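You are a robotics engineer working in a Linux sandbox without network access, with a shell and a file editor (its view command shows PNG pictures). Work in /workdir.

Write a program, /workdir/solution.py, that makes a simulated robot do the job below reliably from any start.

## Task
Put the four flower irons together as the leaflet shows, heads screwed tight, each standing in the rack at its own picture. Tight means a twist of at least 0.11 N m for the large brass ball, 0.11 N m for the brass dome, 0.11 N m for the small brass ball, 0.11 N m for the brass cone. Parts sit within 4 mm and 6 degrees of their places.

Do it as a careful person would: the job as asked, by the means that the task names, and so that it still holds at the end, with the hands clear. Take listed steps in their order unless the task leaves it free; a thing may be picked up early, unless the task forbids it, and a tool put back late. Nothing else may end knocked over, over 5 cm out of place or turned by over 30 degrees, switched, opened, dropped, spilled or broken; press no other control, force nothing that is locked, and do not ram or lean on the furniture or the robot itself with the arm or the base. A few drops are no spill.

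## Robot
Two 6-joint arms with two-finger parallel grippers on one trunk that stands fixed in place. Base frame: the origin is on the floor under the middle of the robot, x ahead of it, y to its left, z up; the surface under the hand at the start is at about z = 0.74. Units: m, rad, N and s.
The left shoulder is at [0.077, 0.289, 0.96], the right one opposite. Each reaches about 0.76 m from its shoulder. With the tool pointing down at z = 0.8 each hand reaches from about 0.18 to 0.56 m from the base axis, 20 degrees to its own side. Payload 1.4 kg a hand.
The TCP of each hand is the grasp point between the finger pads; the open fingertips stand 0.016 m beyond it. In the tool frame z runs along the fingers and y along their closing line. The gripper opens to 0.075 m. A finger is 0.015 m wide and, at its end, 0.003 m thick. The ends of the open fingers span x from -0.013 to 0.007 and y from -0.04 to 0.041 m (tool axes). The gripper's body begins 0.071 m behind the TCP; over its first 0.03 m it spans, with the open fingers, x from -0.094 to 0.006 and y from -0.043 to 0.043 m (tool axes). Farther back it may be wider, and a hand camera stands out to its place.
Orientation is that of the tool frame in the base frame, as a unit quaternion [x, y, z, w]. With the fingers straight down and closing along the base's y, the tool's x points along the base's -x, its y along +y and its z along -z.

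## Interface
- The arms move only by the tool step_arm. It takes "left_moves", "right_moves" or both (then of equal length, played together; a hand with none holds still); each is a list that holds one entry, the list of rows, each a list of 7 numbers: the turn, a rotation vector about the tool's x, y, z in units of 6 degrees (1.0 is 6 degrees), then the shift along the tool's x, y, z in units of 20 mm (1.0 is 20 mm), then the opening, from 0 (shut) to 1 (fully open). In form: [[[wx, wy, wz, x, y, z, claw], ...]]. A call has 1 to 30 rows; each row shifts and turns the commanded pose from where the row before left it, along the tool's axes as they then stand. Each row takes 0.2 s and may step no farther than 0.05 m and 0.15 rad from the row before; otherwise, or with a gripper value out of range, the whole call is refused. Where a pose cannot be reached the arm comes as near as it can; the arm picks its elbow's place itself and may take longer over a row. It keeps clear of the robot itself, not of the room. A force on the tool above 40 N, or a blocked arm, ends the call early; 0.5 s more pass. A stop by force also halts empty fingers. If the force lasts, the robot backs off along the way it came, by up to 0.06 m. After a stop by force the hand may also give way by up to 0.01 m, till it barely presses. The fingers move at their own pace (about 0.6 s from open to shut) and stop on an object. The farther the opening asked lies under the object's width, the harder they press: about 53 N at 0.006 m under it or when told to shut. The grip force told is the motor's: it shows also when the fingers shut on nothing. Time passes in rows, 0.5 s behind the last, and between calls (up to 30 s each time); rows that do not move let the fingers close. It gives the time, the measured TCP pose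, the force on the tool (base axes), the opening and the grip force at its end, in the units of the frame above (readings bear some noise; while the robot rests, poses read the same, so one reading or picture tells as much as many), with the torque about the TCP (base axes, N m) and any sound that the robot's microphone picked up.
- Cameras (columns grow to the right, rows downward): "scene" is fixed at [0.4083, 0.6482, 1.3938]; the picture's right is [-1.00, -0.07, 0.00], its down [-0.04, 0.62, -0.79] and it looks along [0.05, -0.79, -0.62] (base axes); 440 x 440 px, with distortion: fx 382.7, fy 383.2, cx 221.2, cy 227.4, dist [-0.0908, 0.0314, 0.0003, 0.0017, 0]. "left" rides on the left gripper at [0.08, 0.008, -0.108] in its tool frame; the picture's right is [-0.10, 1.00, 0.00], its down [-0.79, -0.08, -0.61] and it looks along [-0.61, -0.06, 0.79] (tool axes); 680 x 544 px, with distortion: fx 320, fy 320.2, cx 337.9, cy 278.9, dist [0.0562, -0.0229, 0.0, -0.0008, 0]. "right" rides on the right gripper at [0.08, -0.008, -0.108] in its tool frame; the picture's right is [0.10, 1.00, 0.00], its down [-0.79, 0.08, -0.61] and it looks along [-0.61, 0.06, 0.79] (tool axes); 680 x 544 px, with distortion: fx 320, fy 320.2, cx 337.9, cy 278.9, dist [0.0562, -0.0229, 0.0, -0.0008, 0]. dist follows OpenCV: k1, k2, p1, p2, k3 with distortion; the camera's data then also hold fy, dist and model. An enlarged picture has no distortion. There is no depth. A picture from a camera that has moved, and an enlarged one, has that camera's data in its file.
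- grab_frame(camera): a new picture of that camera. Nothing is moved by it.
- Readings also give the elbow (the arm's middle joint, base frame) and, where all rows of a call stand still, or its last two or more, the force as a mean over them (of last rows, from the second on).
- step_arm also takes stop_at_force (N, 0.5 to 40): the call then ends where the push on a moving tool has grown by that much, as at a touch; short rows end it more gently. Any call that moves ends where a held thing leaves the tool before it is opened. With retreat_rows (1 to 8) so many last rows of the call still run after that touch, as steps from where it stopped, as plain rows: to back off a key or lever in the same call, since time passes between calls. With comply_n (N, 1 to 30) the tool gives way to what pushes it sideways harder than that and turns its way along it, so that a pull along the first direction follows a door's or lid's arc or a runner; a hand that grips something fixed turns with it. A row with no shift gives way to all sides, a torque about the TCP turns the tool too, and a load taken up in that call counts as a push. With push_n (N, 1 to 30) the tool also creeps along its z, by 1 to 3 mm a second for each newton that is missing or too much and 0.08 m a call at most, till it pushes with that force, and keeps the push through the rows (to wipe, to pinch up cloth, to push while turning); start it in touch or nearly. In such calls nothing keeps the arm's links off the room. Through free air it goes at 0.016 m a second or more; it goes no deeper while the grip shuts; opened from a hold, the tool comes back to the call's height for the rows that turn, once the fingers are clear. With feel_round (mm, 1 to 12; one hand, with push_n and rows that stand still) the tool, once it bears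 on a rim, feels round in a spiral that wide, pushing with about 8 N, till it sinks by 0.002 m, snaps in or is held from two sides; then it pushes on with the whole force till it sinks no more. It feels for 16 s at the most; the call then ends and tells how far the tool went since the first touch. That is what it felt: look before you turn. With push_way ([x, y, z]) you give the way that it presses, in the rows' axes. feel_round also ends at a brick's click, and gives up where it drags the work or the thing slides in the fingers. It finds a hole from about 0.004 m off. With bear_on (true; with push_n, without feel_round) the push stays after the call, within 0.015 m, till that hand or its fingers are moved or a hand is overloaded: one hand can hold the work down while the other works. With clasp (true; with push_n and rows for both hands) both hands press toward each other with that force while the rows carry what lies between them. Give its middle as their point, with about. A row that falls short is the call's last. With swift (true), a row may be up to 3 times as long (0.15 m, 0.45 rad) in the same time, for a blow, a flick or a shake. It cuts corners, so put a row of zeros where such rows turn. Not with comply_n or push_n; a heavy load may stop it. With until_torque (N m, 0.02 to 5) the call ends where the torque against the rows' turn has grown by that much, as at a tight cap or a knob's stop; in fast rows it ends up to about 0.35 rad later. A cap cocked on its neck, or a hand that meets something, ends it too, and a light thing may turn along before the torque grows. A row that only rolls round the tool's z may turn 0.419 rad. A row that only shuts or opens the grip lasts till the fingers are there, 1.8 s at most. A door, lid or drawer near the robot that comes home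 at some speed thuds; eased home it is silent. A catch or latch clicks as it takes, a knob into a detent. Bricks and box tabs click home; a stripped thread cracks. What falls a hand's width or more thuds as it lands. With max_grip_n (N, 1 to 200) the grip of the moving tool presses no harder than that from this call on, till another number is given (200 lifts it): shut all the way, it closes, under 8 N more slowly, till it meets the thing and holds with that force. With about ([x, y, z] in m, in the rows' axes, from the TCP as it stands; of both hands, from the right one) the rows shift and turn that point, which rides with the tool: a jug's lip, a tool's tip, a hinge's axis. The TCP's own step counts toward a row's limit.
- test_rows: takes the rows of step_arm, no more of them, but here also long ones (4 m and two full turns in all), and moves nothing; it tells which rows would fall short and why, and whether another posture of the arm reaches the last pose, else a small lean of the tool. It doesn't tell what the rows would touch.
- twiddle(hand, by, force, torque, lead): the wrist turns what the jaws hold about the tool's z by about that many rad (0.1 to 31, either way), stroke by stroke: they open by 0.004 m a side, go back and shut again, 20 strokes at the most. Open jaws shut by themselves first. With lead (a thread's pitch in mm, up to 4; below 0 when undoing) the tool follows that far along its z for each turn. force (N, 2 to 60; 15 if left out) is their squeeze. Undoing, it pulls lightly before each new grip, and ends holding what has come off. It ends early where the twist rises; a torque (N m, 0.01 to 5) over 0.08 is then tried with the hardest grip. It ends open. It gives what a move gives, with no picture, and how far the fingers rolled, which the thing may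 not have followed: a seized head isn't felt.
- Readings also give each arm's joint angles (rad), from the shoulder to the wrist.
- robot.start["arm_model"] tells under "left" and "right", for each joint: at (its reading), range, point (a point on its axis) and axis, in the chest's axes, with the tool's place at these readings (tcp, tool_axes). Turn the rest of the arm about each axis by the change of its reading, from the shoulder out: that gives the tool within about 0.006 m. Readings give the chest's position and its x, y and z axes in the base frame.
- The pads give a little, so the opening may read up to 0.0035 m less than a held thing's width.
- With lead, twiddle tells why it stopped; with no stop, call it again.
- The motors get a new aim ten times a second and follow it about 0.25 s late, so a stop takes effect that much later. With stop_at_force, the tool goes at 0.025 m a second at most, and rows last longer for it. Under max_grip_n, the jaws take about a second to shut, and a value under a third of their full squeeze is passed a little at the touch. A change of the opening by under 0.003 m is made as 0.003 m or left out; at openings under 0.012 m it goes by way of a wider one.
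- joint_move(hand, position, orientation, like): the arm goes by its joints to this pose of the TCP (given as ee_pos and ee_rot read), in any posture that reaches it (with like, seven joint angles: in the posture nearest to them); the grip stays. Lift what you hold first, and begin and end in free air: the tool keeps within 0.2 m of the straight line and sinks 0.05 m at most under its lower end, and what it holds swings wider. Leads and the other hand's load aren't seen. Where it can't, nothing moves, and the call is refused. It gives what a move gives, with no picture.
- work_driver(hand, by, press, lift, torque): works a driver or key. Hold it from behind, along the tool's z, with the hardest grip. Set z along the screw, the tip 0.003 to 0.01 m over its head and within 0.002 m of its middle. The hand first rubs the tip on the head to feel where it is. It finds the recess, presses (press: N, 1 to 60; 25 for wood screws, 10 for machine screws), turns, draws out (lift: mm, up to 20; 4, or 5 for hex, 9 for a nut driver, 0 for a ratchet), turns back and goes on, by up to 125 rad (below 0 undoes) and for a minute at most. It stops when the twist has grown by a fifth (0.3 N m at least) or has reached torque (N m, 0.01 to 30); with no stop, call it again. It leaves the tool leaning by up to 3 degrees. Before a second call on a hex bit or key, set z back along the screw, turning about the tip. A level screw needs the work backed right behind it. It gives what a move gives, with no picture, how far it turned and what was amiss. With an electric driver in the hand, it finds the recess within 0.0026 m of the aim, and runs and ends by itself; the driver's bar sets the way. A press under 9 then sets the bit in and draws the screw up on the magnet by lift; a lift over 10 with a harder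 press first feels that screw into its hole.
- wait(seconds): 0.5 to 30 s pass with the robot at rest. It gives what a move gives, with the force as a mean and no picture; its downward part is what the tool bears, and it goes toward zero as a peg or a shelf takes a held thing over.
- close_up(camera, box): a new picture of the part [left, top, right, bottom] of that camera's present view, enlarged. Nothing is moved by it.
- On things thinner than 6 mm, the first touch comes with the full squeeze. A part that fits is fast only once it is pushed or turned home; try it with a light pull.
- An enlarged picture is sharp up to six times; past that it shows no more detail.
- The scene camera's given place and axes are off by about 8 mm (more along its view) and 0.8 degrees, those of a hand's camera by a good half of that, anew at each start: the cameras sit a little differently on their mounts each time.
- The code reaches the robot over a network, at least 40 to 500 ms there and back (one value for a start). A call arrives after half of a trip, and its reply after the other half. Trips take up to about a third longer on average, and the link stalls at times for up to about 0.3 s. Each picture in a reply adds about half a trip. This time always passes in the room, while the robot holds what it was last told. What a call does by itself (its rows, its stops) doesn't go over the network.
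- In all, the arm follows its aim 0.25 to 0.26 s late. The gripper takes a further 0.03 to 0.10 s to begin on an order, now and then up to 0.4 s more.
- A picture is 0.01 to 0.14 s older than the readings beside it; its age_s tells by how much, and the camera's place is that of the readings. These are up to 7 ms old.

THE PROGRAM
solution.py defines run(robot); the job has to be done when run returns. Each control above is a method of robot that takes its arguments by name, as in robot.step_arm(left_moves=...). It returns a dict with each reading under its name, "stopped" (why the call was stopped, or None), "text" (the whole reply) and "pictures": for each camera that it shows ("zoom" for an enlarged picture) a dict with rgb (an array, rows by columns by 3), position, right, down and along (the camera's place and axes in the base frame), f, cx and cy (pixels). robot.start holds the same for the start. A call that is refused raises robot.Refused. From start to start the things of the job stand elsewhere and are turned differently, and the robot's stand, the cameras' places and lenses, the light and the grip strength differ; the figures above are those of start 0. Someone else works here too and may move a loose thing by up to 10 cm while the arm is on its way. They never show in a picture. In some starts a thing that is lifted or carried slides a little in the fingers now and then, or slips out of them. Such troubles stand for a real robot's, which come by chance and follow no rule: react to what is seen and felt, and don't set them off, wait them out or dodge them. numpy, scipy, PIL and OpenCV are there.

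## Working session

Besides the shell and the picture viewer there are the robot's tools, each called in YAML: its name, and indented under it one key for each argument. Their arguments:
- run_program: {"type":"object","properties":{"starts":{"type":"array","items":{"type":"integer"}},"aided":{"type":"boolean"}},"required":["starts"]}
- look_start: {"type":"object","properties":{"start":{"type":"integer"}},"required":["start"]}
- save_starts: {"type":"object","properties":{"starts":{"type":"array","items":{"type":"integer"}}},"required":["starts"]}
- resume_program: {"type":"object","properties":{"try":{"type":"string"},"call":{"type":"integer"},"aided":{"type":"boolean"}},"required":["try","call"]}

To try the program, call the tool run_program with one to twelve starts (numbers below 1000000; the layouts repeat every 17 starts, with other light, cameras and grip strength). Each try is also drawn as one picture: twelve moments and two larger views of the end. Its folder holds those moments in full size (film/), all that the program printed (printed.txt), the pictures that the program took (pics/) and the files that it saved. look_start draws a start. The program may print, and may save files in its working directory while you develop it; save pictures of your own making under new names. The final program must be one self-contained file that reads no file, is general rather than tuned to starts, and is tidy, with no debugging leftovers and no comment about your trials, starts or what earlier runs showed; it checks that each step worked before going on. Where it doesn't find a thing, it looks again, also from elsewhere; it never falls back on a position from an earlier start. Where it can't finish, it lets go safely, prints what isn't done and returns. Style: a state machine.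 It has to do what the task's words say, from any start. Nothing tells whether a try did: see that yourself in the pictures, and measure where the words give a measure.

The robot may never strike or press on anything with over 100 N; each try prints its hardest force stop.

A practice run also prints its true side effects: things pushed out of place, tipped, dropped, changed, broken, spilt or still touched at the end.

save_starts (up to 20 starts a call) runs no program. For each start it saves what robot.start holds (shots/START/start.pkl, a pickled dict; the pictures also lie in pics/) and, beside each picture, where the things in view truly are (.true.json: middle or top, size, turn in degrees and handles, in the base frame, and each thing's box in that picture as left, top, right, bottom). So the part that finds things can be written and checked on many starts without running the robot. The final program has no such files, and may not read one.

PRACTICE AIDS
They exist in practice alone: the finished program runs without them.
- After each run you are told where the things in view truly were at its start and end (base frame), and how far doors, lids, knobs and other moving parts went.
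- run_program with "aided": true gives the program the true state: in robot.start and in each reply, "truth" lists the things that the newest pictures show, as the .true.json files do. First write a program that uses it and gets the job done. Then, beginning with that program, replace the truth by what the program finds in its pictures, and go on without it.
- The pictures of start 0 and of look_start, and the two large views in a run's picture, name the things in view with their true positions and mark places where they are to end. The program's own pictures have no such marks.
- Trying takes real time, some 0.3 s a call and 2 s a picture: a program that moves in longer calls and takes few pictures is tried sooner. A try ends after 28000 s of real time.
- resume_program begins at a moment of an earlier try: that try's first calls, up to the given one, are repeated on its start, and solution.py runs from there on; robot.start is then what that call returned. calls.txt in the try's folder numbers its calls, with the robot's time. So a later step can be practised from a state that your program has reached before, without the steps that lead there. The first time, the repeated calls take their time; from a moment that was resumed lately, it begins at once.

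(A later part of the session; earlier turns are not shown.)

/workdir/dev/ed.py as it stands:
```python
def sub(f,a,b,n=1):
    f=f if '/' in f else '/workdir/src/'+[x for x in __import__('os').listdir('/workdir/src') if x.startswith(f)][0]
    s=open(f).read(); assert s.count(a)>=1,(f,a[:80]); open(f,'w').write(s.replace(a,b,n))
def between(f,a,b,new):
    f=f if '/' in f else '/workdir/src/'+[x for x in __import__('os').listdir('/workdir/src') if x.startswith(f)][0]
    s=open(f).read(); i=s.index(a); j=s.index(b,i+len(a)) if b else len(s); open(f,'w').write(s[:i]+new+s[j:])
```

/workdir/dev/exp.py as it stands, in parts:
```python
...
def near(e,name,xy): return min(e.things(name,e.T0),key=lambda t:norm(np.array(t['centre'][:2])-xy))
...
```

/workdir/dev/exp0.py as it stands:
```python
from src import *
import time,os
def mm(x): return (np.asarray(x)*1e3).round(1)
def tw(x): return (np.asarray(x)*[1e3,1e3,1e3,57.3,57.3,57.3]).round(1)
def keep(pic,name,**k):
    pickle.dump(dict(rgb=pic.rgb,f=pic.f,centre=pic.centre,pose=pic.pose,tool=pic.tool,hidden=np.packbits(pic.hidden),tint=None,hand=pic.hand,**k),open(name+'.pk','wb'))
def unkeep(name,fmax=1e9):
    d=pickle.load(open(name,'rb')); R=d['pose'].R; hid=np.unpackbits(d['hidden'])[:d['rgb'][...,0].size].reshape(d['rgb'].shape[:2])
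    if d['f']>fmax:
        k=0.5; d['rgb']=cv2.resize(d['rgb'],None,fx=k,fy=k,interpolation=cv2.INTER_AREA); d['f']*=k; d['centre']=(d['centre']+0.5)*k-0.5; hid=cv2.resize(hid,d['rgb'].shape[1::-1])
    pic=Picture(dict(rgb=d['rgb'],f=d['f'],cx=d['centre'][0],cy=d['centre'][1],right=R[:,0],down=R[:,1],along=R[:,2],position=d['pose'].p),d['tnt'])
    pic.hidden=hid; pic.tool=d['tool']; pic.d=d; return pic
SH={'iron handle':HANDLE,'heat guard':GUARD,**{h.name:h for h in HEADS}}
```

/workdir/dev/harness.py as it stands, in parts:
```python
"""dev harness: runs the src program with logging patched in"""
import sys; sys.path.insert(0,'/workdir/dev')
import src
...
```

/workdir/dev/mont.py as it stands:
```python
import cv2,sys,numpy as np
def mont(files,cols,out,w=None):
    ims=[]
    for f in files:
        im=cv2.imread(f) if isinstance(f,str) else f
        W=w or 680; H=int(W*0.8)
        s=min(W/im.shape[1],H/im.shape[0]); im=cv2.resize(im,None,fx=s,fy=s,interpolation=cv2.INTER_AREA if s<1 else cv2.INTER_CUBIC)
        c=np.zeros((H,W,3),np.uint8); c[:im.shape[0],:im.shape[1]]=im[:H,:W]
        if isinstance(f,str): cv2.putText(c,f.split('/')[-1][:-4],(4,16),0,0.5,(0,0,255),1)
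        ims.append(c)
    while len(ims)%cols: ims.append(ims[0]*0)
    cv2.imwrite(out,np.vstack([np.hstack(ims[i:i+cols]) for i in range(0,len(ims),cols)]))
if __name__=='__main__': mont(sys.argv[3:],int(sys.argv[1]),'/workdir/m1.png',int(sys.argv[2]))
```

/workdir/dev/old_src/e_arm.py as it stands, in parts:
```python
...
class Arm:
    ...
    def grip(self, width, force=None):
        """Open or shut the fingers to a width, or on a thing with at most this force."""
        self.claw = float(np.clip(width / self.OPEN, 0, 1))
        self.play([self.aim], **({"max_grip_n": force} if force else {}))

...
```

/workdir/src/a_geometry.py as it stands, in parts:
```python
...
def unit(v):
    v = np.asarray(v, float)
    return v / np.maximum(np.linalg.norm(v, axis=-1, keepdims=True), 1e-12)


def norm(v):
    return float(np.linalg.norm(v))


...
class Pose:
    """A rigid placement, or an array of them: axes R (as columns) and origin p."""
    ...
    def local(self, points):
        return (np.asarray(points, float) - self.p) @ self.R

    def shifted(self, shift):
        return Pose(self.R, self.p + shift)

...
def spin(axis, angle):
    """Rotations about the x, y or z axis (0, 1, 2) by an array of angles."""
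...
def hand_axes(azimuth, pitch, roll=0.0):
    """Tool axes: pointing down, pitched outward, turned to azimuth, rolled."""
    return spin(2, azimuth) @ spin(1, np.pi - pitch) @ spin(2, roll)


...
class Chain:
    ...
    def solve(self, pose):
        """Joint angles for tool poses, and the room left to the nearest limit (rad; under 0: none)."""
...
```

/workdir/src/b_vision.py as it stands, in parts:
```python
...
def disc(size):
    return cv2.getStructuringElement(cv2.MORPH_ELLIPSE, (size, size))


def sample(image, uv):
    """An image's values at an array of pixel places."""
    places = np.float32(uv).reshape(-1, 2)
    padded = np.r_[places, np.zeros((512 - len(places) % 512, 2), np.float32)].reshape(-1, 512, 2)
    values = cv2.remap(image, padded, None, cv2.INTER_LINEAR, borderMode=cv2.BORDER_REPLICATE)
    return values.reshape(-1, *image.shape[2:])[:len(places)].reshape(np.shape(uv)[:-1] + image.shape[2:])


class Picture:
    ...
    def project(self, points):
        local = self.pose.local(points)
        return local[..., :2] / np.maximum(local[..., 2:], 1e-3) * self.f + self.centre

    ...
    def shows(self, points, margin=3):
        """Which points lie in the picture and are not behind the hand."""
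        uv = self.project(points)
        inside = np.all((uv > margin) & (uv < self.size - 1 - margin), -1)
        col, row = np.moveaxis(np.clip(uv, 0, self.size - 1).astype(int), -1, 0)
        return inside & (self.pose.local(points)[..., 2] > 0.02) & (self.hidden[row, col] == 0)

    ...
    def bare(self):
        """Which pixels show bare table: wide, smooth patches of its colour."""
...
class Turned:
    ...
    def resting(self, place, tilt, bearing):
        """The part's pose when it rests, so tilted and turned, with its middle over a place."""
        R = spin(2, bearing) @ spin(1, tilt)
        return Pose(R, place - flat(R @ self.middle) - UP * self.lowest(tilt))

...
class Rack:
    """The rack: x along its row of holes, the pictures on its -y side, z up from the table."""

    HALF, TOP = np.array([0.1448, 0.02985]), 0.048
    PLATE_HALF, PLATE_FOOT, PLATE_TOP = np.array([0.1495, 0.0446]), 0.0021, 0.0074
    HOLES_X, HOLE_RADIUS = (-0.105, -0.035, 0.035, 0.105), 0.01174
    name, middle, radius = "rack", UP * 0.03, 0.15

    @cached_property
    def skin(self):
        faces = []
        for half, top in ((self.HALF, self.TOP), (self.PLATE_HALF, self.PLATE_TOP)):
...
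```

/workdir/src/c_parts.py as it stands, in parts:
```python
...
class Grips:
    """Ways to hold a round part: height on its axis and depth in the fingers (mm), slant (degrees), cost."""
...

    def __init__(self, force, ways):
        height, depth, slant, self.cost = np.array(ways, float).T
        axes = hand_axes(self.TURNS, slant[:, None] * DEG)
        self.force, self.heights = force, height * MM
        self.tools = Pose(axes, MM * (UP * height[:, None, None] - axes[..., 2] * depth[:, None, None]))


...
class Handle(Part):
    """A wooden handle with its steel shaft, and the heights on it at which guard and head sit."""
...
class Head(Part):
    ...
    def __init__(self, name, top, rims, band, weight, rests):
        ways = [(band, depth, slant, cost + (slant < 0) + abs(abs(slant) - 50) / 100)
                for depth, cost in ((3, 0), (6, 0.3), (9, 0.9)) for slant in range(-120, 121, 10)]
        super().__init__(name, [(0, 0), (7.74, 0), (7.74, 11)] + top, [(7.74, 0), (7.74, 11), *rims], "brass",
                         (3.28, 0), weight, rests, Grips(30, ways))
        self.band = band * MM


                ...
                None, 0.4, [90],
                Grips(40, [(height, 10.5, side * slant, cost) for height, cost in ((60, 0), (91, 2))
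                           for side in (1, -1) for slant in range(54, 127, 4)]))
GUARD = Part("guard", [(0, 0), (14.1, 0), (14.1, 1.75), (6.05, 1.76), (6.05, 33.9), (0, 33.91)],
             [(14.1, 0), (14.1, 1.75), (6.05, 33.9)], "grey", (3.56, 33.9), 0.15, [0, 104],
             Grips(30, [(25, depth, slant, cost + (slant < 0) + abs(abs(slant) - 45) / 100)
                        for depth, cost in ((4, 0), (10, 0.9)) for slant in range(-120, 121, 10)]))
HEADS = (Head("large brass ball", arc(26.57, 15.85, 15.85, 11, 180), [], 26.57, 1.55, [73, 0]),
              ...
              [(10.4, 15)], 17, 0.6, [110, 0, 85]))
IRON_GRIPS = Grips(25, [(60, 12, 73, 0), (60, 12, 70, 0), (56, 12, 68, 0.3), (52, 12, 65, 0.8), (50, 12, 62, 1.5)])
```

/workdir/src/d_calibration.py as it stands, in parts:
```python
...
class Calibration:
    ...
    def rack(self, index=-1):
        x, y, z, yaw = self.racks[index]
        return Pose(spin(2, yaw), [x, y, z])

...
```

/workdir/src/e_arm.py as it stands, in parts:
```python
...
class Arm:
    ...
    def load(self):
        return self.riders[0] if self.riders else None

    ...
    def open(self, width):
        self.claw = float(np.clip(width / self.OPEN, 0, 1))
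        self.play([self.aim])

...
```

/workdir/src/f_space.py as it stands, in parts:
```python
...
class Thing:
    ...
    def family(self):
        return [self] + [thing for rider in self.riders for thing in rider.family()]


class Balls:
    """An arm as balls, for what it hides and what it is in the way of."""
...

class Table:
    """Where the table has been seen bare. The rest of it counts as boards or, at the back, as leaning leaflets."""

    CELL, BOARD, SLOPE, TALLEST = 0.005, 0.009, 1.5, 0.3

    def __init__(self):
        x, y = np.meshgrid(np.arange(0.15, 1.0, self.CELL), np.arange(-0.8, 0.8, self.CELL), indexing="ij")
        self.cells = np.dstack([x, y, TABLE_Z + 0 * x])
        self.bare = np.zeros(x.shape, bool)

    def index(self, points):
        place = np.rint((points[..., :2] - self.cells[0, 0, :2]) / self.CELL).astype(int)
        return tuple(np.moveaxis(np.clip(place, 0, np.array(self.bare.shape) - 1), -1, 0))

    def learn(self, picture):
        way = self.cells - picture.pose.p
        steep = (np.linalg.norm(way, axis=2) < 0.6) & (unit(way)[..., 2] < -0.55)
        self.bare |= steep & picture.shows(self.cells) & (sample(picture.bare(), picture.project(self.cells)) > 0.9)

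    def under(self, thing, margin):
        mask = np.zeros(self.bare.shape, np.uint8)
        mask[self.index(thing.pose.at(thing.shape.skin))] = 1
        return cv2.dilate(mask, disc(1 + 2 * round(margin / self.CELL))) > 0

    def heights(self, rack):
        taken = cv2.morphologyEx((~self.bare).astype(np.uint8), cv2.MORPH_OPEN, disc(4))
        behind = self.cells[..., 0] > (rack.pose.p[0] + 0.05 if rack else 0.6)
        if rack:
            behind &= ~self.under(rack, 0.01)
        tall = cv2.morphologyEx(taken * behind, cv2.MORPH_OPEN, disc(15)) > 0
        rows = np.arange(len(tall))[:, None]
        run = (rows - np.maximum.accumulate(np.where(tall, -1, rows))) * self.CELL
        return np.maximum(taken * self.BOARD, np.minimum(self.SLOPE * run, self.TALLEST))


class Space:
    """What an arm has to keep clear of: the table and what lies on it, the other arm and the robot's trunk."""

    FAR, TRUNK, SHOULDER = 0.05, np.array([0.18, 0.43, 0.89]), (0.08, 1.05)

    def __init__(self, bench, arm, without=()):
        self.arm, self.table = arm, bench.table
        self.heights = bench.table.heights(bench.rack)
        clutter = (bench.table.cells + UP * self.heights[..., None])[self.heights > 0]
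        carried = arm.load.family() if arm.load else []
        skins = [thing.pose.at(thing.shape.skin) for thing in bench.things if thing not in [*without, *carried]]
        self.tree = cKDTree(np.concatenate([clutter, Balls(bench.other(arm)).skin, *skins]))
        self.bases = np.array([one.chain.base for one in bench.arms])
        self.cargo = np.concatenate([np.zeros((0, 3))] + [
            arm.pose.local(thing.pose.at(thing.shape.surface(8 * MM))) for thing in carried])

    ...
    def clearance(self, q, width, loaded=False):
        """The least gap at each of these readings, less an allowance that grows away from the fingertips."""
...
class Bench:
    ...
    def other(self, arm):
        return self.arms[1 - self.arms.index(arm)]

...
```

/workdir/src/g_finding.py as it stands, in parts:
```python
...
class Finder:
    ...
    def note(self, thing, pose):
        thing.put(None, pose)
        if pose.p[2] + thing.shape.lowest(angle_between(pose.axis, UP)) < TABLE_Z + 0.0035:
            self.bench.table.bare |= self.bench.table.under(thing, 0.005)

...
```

```bash
cd /workdir; python3 dev/mont.py 3 1500 runs/002_start10/pics/00[1-6]_zoom.png
```

```text
(no output)
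```

View /workdir/m1.png

```text
read_image /workdir/m1.png failed: ret.returncode=1, ret.stderr=b'convert: the picture is 4500x2400 pixels; each side may be at most 4096\n'
```

```bash
cd /workdir; python3 dev/mont.py 3 600 runs/002_start10/pics/00[1-6]_zoom.png
```

```text
(no output)
```

View /workdir/m1.png

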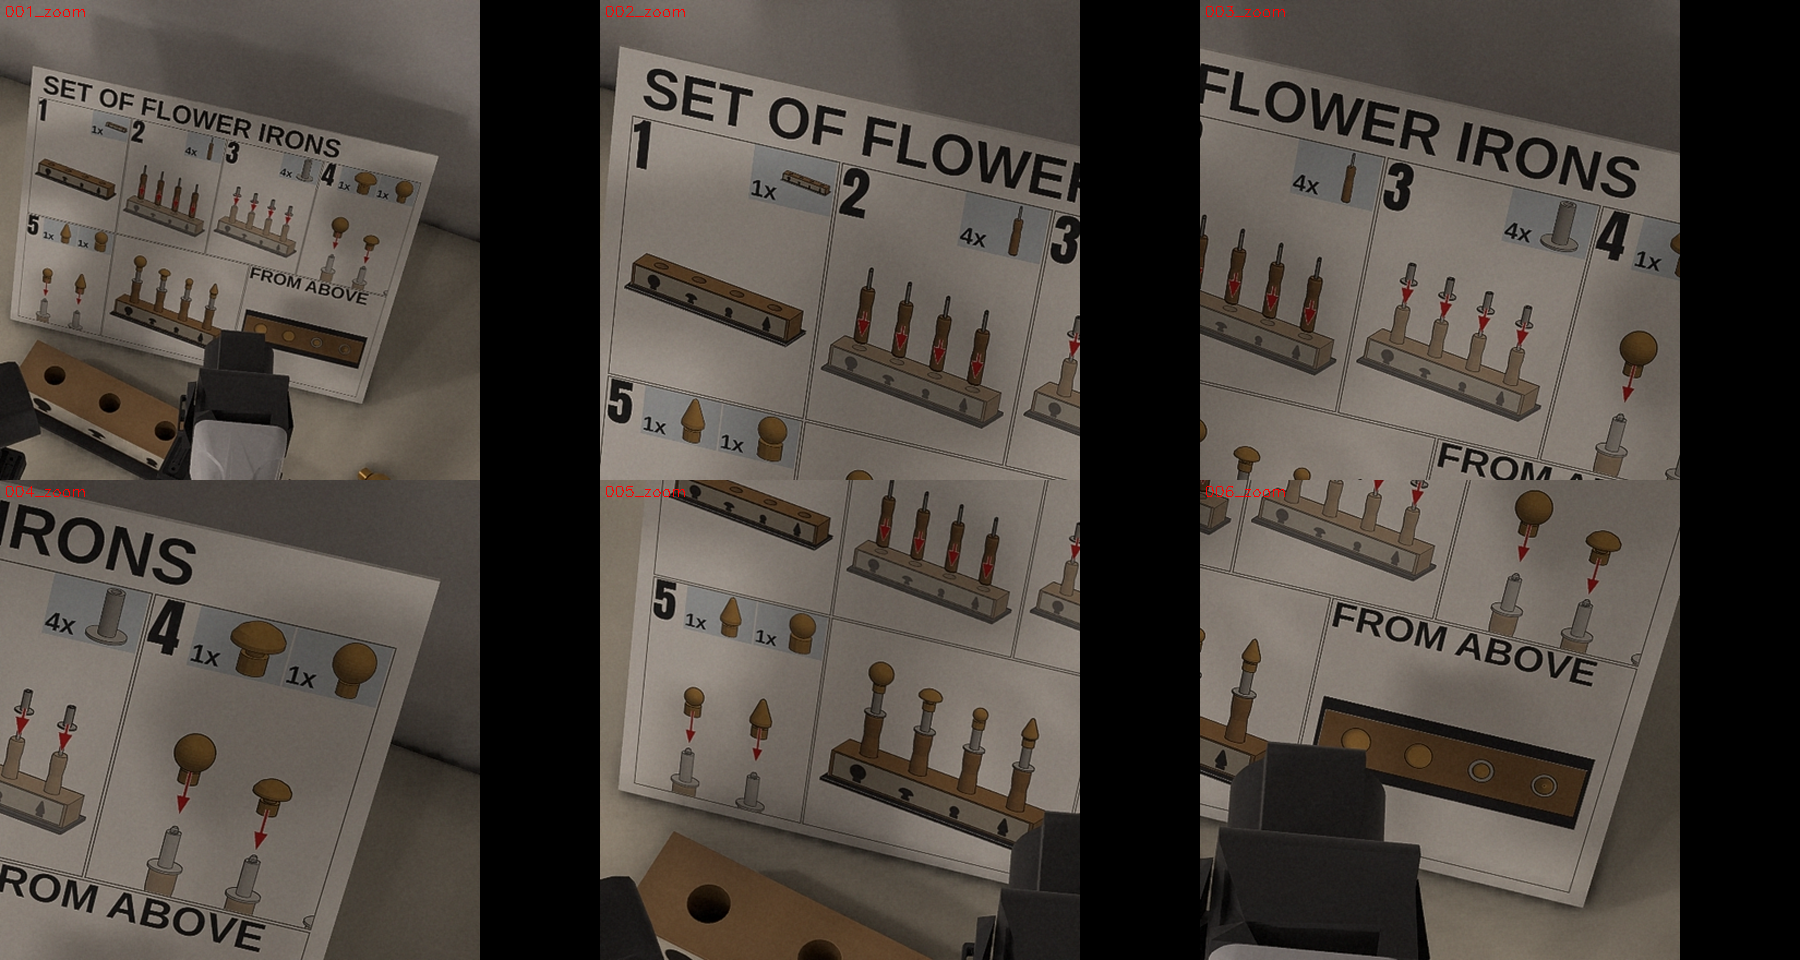

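```bash
cd /workdir; cat > src/h_planning.py <<'E'


# ---------------------------------------------------------------- planning grips

class Seat:
    """Where a part belongs: on which thing, at which point of it, and how far under the mouth that is."""

    def __init__(self, bearer, point, depth):
        self.bearer, self.point, self.depth = bearer, np.array(point, float), depth
        self.mouth = self.point + UP * depth

    @staticmethod
    def in_rack(rack, hole):
        return Seat(rack, [Rack.HOLES_X[hole], 0, Rack.FLOOR], Rack.TOP - Rack.FLOOR)

    @staticmethod
    def on_shaft(handle, shape):
        height = Handle.SHOULDER if shape is GUARD else Handle.THREAD_START
        return Seat(handle, UP * height, HANDLE.length - height)

    @property
    def pose(self):
        return self.bearer.pose @ Pose(p=self.point)

    @property
    def occupant(self):
        return next((thing for thing in self.bearer.riders if norm(thing.offset.p - self.point) < 0.01), None)


class Move:
    """A tool pose at which an arm takes a thing or, with a place for it, lets go of it."""

    def __init__(self, cost, arm, thing, tool, place=None):
        self.cost, self.arm, self.thing, self.tool, self.place = cost, arm, thing, tool, place


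def backed(tool, far=0.035):
    """Where the hand comes from to take a part, and goes when it has let go."""
    return tool.shifted(far * unit(0.4 * UP - tool.axis))


class Planner:
    """Chooses arms and grips that bring a kind of part to a seat, with stops on the table if need be."""

    HOVER, STOP, DIRECT = 0.022, 6, 10
    ANCHORS = [(0.3, -0.25), (0.3, 0), (0.3, 0.25), (0.42, -0.3), (0.42, -0.1), (0.42, 0.1), (0.42, 0.3),
               (0.55, -0.3), (0.55, 0.3)]

    def __init__(self, bench, shape, grips, seat, leeway):
        self.bench, self.shape, self.grips, self.seat, self.leeway = bench, shape, grips, seat, leeway

    def spaces(self, without):
        return [Space(self.bench, arm, [*without, *self.bench.arms]) for arm in self.bench.arms]

    def rate(self, space, tools, depth=0.0):
        """The cost of each tool pose (ways by turns), from which the hand must lift the part or back away."""
        cost = np.full(tools.p.shape[:-1], np.inf)
        pick = tuple(np.nonzero(np.abs(tools.R[..., 2, 1]) < 0.35))
        tools, shut, wide = tools[pick], self.grips.width, self.grips.opening
        keep, gap, room = np.arange(len(tools.p)), np.full(len(tools.p), Space.FAR), np.ones(len(tools.p))
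        for poses, width in ((tools.shifted(UP * (depth + self.HOVER)), shut), (backed(tools), wide),
                             (tools, shut), (tools, wide)):
            q, left = space.arm.errors.solve(poses[keep])
            q, keep, left = q[left > 0.05], keep[left > 0.05], left[left > 0.05]
            room[keep], gap[keep] = np.minimum(room[keep], left), np.minimum(gap[keep], space.clearance(q, width))
            q, keep = q[gap[keep] > -self.leeway], keep[gap[keep] > -self.leeway]
        cost[pick[0][keep], pick[1][keep]] = (0.12 / room[keep] + 2.5 * np.exp(-gap[keep] / (4 * MM))
                                              + q[:, 4:] ** 2 @ [0.8, 0.15] + 3 * np.abs(tools.R[keep, 2, 1]))
        return cost

    def by_way(self, spaces, pose, depth=0.0):
        """For each arm and way to grip, the least cost with the part at this pose."""
        return np.array([self.rate(space, pose @ self.grips.tools, depth).min(1) for space in spaces])

    def stops(self, without):
        """Poses on bare parts of the table in which the part could be left for a new grip."""
        table = self.bench.table
        free = table.heights(self.bench.rack) == 0
        for thing in self.bench.things:
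            if thing not in without and not thing.bearer:
                free &= ~table.under(thing, 0.01)
        room = cv2.distanceTransform(np.uint8(free), cv2.DIST_L2, 3) * Table.CELL - self.shape.length / 2
        for anchor in self.ANCHORS:
            merit = np.minimum(room, 0.045) - 0.3 * np.linalg.norm(table.cells[..., :2] - anchor, axis=2)
            cell = np.unravel_index(merit.argmax(), merit.shape)
            if merit[cell] > 0 and room[cell] > 0.018:
                for tilt in self.shape.rests[:2]:
                    for bearing in np.arange(0, 360, 45 if tilt else 360) * DEG:
                        yield self.shape.resting(table.cells[cell], tilt, bearing)

    def places(self, spaces, without, direct):
        """The seat's and the stops' poses, their costs by arm and way, and the cost from each to the seat."""
        poses = [self.seat.pose] + ([] if direct else list(self.stops(without)))
        costs = np.array([self.by_way(spaces, pose, 0 if index else self.seat.depth)
                          for index, pose in enumerate(poses)])
        steps = np.array([(costs + cost + self.grips.cost).min((1, 2)) for cost in costs]) + self.STOP
        return poses, costs, dijkstra(steps, indices=0)

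    def taking(self, thing, depth=0.0, near=None):
        """The best way to take a thing on its way to the seat; a hand that is near it is preferred as it stands."""
        spaces, tools = self.spaces([thing]), thing.pose @ self.grips.tools
        here = np.array([self.rate(space, tools, depth) for space in spaces]) + self.grips.cost[:, None]
        if near:
            turn = np.arccos(np.clip((np.einsum("wtij,ij->wt", tools.R, near.pose.R) - 1) / 2, -1, 1))
            here += np.minimum(6 * turn + 60 * np.linalg.norm(backed(tools).p - near.pose.p, axis=2), 3)
            here[1 - self.bench.arms.index(near)] += 3
        for direct in (True, False) if np.isfinite(here).any() and not thing.bearer else (True,):
            _, costs, onward = self.places(spaces, thing.family(), direct)
            total = here + (costs + onward[:, None, None]).min(0)[..., None]
            if total.min() < self.DIRECT:
                break
        side, way, turn = np.unravel_index(total.argmin(), total.shape)
        return Move(total.min(), self.bench.arms[side], thing, tools[way, turn])

    def leaving(self, arm):
        """The best place and tool pose for what an arm holds, as it lies in the fingers; no place means the seat."""
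        thing = arm.load
        spaces = self.spaces(thing.family())
        space, turns = spaces[self.bench.arms.index(arm)], np.arange(0, 360, 5) * DEG
        held = Pose(spin(2, turns[None]), np.zeros((1, len(turns), 3))) @ thing.offset.inv()
        cost = self.rate(space, self.seat.pose @ held, self.seat.depth)[0]
        move = Move(cost.min(), arm, thing, (self.seat.pose @ held)[0, cost.argmin()])
        if move.cost > self.DIRECT + self.STOP:
            poses, _, onward = self.places(spaces, thing.family(), False)
            for pose, rest in zip(poses[1:], np.minimum(onward[1:], 100)):
                cost = self.rate(space, pose @ held)[0] + rest
                if cost.min() < move.cost:
                    move = Move(cost.min(), arm, thing, (pose @ held)[0, cost.argmin()], pose)
        return move
E
cat > /tmp/e.py <<'E'
import sys; sys.path.insert(0,'/workdir/dev')
from ed import *
sub('b_',"HALF, TOP = np.array([0.1448, 0.02985]), 0.048","HALF, TOP, FLOOR = np.array([0.1448, 0.02985]), 0.048, 0.0125")
sub('c_','''    def __init__(self, force, ways):
        height, depth, slant, self.cost = np.array(ways, float).T
        axes = hand_axes(self.TURNS, slant[:, None] * DEG)
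        self.force, self.heights = force, height * MM
''','''    def __init__(self, force, width, ways):
        height, depth, slant, self.cost = np.array(ways, float).T
        axes = hand_axes(self.TURNS, slant[:, None] * DEG)
        self.force, self.width, self.opening = force, width * MM, (width + 14) * MM
''')
sub('c_',"Grips(30, ways))","Grips(30, 2 * max(top)[0], ways))")
sub('c_',"((3, 0), (6, 0.3), (9, 0.9))","((3, 0), (6, 0.3), (9, 0.9), (11, 2))")
sub('c_',"Grips(40, [(height","Grips(40, 22.6, [(height")
sub('c_',"""                           for side in (1, -1) for slant in range(54""","""                                 for side in (1, -1) for slant in range(54""")
sub('c_',"Grips(30, [(25,","Grips(30, 12.1, [(25,")
sub('c_',"""                        for depth, cost in ((4, 0), (10, 0.9))""","""                              for depth, cost in ((4, 0), (10, 0.9))""")
sub('c_',"IRON_GRIPS = Grips(25, [(60, 12, 73, 0), (60, 12, 70, 0), (56, 12, 68, 0.3), (52, 12, 65, 0.8), (50, 12, 62, 1.5)])",
"IRON_GRIPS = Grips(25, 22.6, [(60, 12, 73, 0), (60, 12, 70, 0), (56, 12, 68, 0.3), (52, 12, 65, 0.8),\n                              (50, 12, 62, 1.5)])")
sub('f_','''        self.tree = cKDTree(np.concatenate([clutter, Balls(bench.other(arm)).skin, *skins]))
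''','''        if bench.other(arm) not in without:
            skins.append(Balls(bench.other(arm)).skin)
        self.tree = cKDTree(np.concatenate([clutter, *skins]))
''')
E
python3 /tmp/e.py
cat > dev/t_map.py <<'E'
from harness import *
ims=[]
for s in (0,1,2,3,4,6):
    f,_=pickle.load(open(f'/workdir/runs/025_start{s}/state.pkl','rb')); b=f.bench
    H=b.table.heights(b.rack); im=np.zeros(H.shape+(3,),np.uint8); im[b.table.bare]=(200,200,200); im[(H==0)&~b.table.bare]=(160,200,160); im[H>0]=(60,60,120); im[H>0.01]=(30,30,200)
    for t in b.things: im[b.table.under(t,0)]=(200,120,0)
    im=im[:140,40:280][::-1,::-1]; cv2.imwrite(f'/tmp/map{s}.png',cv2.resize(im,None,fx=3,fy=3,interpolation=cv2.INTER_NEAREST))
E
cd dev; python3 t_map.py; cd ..; python3 dev/mont.py 2 720 /tmp/map?.png; python3 - <<'E'
import json,glob
T=json.load(open(glob.glob(f'/workdir/shots/0/pics/*scene.true.json')[0]))
T=T if isinstance(T,list) else T.get('things',T)
seen=set()
for t in T:
    if t['name'] not in seen: seen.add(t['name']); print({k:v for k,v in t.items() if k!='box'})
E
```

```text
{'name': 'iron rack', 'centre': [0.597, -0.013, 0.764], 'size': [0.3, 0.09, 0.048], 'yaw': -89.0, 'tilt': 0, 'foot_top_z': [0.74, 0.788]}
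{'name': 'iron handle', 'centre': [0.459, 0.218, 0.757], 'size': [0.023, 0.023, 0.139], 'yaw': -102.0, 'tilt': 90, 'foot_top_z': [0.744, 0.77]}
{'name': 'heat guard', 'centre': [0.338, -0.24, 0.757], 'size': [0.028, 0.028, 0.034], 'yaw': 10.0, 'tilt': 0, 'foot_top_z': [0.74, 0.774]}
{'name': 'large brass ball', 'centre': [0.434, -0.181, 0.762], 'size': [0.032, 0.032, 0.042], 'yaw': 20.0, 'tilt': 73, 'foot_top_z': [0.74, 0.783]}
{'name': 'brass dome', 'centre': [0.505, -0.037, 0.755], 'size': [0.03, 0.03, 0.03], 'yaw': 98.0, 'tilt': 0, 'foot_top_z': [0.74, 0.769]}
{'name': 'small brass ball', 'centre': [0.349, -0.168, 0.749], 'size': [0.019, 0.019, 0.03], 'yaw': 114.0, 'tilt': 85, 'foot_top_z': [0.735, 0.763]}
{'name': 'brass cone', 'centre': [0.4, -0.013, 0.749], 'size': [0.021, 0.021, 0.043], 'yaw': -152.0, 'tilt': 110, 'foot_top_z': [0.732, 0.766]}
{'name': 'peg board', 'centre': [0.435, -0.178, 0.748], 'size': [0.235, 0.05, 0.016], 'yaw': -84.0, 'tilt': 0, 'foot_top_z': [0.74, 0.756]}
{'name': 'handle rest', 'centre': [0.422, 0.143, 0.745], 'size': [0.215, 0.085, 0.01], 'yaw': -102.0, 'tilt': 0, 'foot_top_z': [0.74, 0.75]}
{'name': 'stem sleeve', 'centre': [0.364, 0.35, 0.759], 'size': [0.011, 0.011, 0.022], 'yaw': -90.0, 'tilt': 0, 'foot_top_z': [0.748, 0.77]}
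```

View /workdir/m1.png

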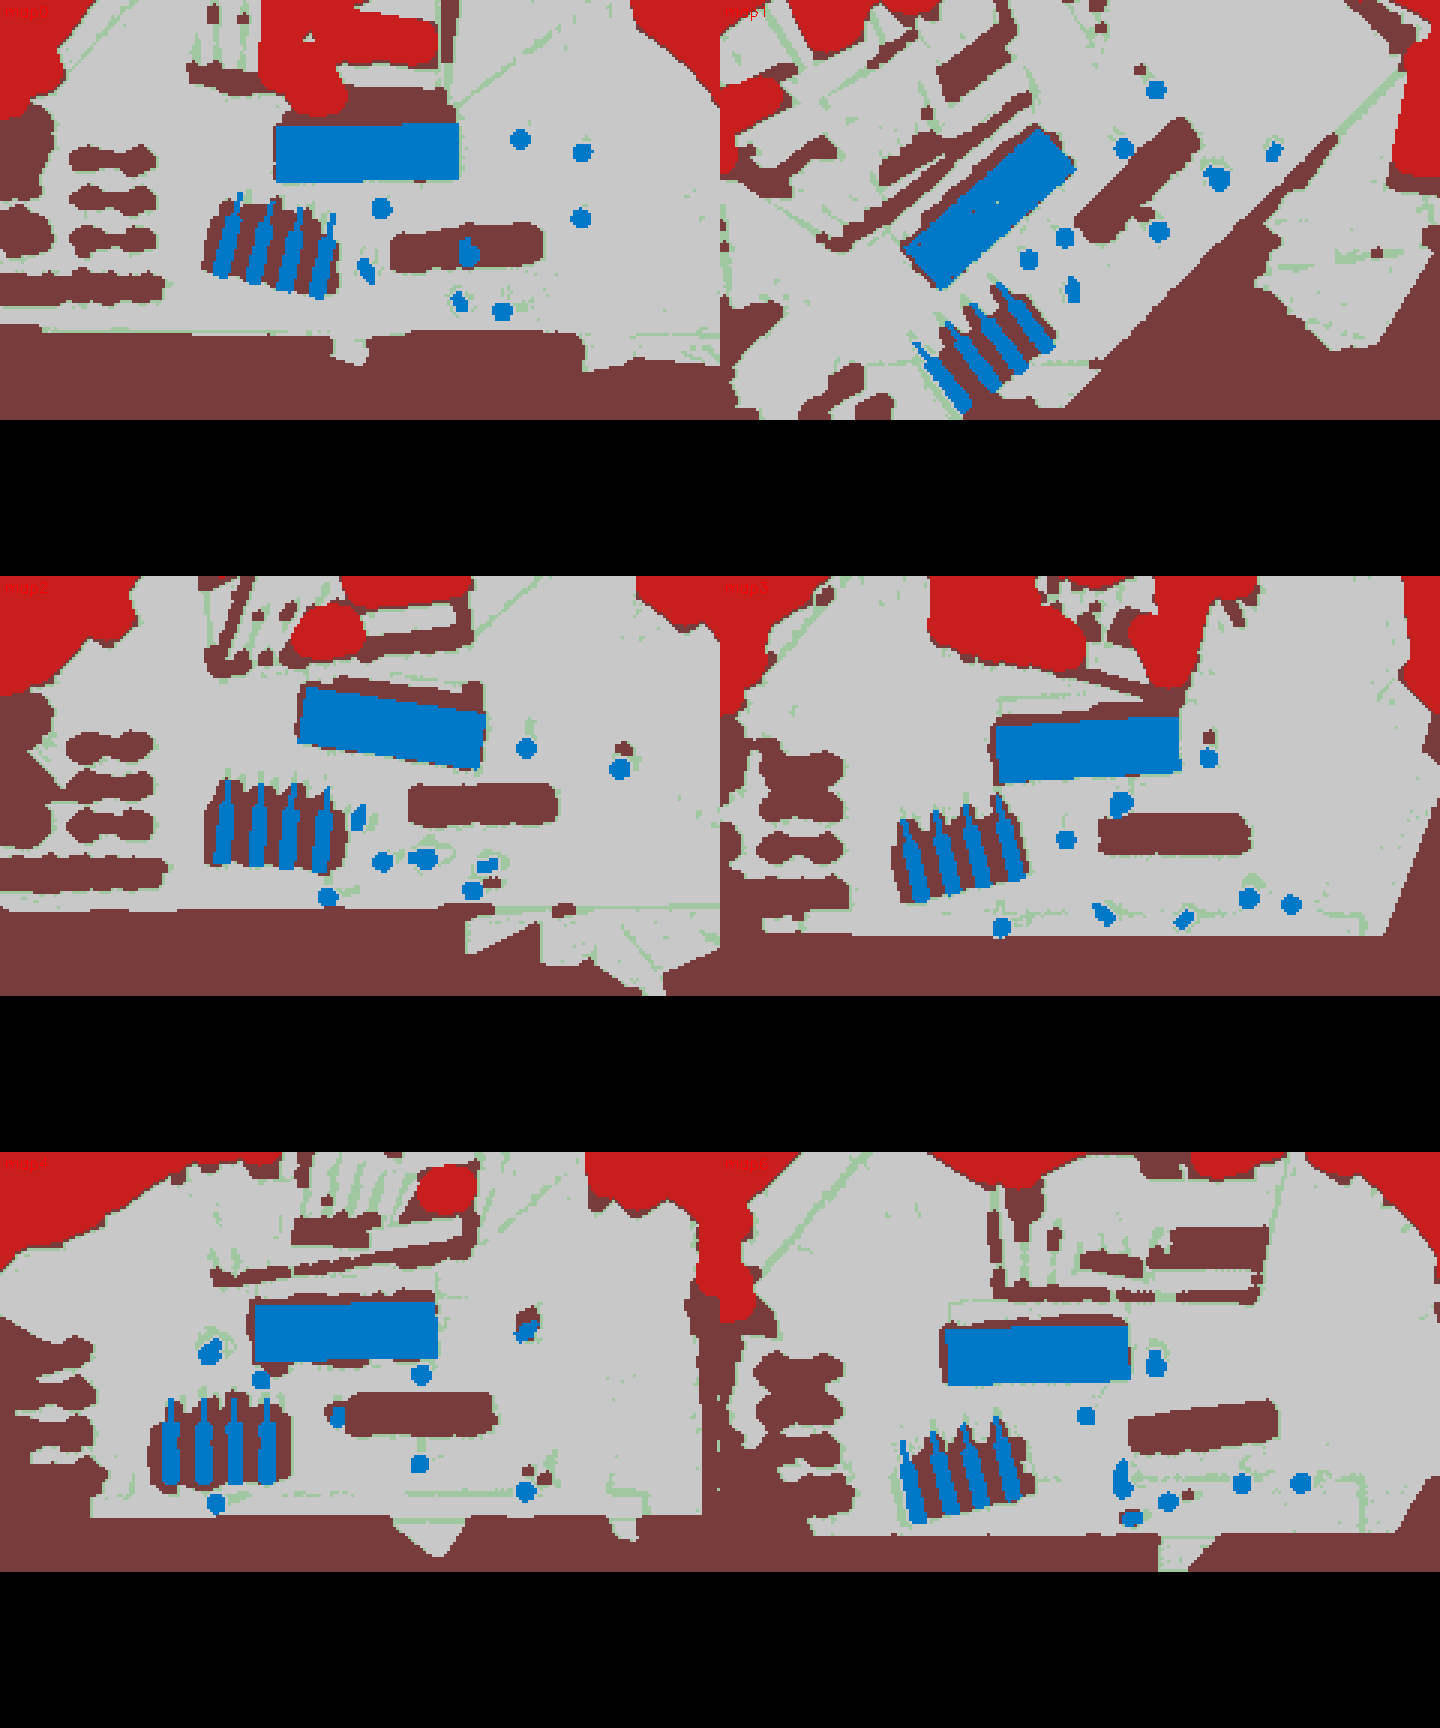

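```bash
cd /workdir; cat > /tmp/e.py <<'E'
import sys; sys.path.insert(0,'/workdir/dev')
from ed import *
between('f_','class Table:','class Space:','''class Table:
    """Where the table has been seen bare. The rest counts as boards or, behind the rack, as the leaning leaflet."""

    CELL, BOARD, PEGS, SLOPE, TALLEST = 0.005, 0.008, 0.017, 1.5, 0.3

    def __init__(self):
        x, y = np.meshgrid(np.arange(0.15, 1.0, self.CELL), np.arange(-0.8, 0.8, self.CELL), indexing="ij")
        self.cells = np.dstack([x, y, TABLE_Z + 0 * x])
        self.bare, self.proven = np.zeros(x.shape, bool), np.zeros(x.shape, np.uint8)

    def index(self, points):
        place = np.rint((points[..., :2] - self.cells[0, 0, :2]) / self.CELL).astype(int)
        return tuple(np.moveaxis(np.clip(place, 0, np.array(self.bare.shape) - 1), -1, 0))

    def learn(self, picture):
        way = self.cells - picture.pose.p
        steep = (np.linalg.norm(way, axis=2) < 0.6) & (unit(way)[..., 2] < -0.55)
        self.bare |= steep & picture.shows(self.cells) & (sample(picture.bare(), picture.project(self.cells)) > 0.9)

    def under(self, things, margin):
        mask = np.zeros(self.bare.shape, np.uint8)
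        for thing in things:
            mask[self.index(thing.pose.at(thing.shape.skin))] = 1
        return cv2.dilate(mask, disc(1 + 2 * round(margin / self.CELL))) > 0

    def prove(self, things):
        """The floor can look like the table; what lies between things that stand on the table is table."""
        cv2.fillConvexPoly(self.proven, cv2.convexHull(cv2.findNonZero(self.proven | self.under(things, 0))), 1)

    def heights(self, rack, things):
        taken = cv2.morphologyEx(np.uint8(~self.bare), cv2.MORPH_OPEN, disc(4))
        behind = self.cells[..., 0] > 0.6
        if rack:
            behind = rack.pose.local(self.cells)[..., 1] * np.sign(rack.pose.R[0, 1]) > 0.06
        tall = cv2.morphologyEx(taken * (behind & ~self.under(things, 0.02)), cv2.MORPH_CLOSE, disc(27))
        tall = cv2.morphologyEx(tall, cv2.MORPH_OPEN, disc(13)) > 0
        rows = np.arange(len(tall))[:, None]
        run = (rows - np.maximum.accumulate(np.where(tall, -1, rows))) * self.CELL
        boards = taken * np.where(self.under(things, 0.025), self.BOARD, self.PEGS)
        return np.maximum(boards, np.minimum(self.SLOPE * run, self.TALLEST))


''')
sub('f_',"bench.table.heights(bench.rack)","bench.table.heights(bench.rack, [thing for thing in bench.things if not thing.bearer])")
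sub('g_',"self.bench.table.under(thing, 0.005)","self.bench.table.under([thing], 0.005)")
sub('g_','''        thing.put(None, pose)
        if pose''','''        thing.put(None, pose)
        self.bench.table.prove([thing, self.bench.rack])
        if pose''')
between('h_','''    def stops(self, without):''','''    def places(''','''    def stops(self, without):
        """Poses on bare parts of the table in which the part could be left for a new grip."""
        table, others = self.bench.table, [thing for thing in self.bench.things if thing not in without]
        free = (table.heights(self.bench.rack, others) == 0) & ~table.under(others, 0.01)
        room, inside = (cv2.distanceTransform(np.uint8(mask), cv2.DIST_L2, 3) * Table.CELL
                        for mask in (free, table.proven))
        room -= self.shape.length / 2
        merit = ((room > 0.012) & (inside > 0.02)) * (np.minimum(room, 0.04) + 0.03 - 0.03 * table.cells[..., 0])
        for _ in range(8):
            place = table.cells[np.unravel_index(merit.argmax(), merit.shape)]
            if merit.max() <= 0:
                return
            merit[np.linalg.norm(table.cells - place, axis=2) < 0.08] = 0
            for tilt in self.shape.rests[:2]:
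                for bearing in np.arange(0, 360, 45 if tilt else 360) * DEG:
                    yield self.shape.resting(place, tilt, bearing)

''')
between('h_','''    ANCHORS''','''
    def __init__(self, bench, shape''','')
E
python3 /tmp/e.py
cat > dev/t_map.py <<'E'
from harness import *
ims=[]
for s in (0,1,2,3,4,6):
    f,_=pickle.load(open(f'/workdir/runs/025_start{s}/state.pkl','rb')); b=f.bench
    b.table.proven=np.zeros(b.table.bare.shape,np.uint8); b.table.prove(b.things)
    H=b.table.heights(b.rack,b.things); im=np.zeros(H.shape+(3,),np.uint8); im[H==0]=(200,200,200); im[(H==0)&(b.table.proven>0)]=(160,220,160); im[H>0]=(60,60,120); im[H>0.01]=(30,30,80); im[H>0.02]=(30,30,200)
    im[b.table.under(b.things,0)]=(200,120,0)
    for P in Planner(b,HEADS[0],None,None,0).stops([]): im[b.table.index(P.at(HEADS[0].middle))]=(0,0,0)
    im=im[:140,40:280][::-1,::-1]; cv2.imwrite(f'/tmp/map{s}.png',cv2.resize(im,None,fx=2,fy=2,interpolation=cv2.INTER_NEAREST))
E
cd dev; python3 t_map.py; cd ..; python3 -c "
import cv2,numpy as np
I=[cv2.imread(f'/tmp/map{s}.png') for s in (0,1,2,3,4,6)]
cv2.imwrite('m1.png',np.vstack([np.hstack(I[:3]),np.hstack(I[3:])]))"
```

```text
(no output)
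```

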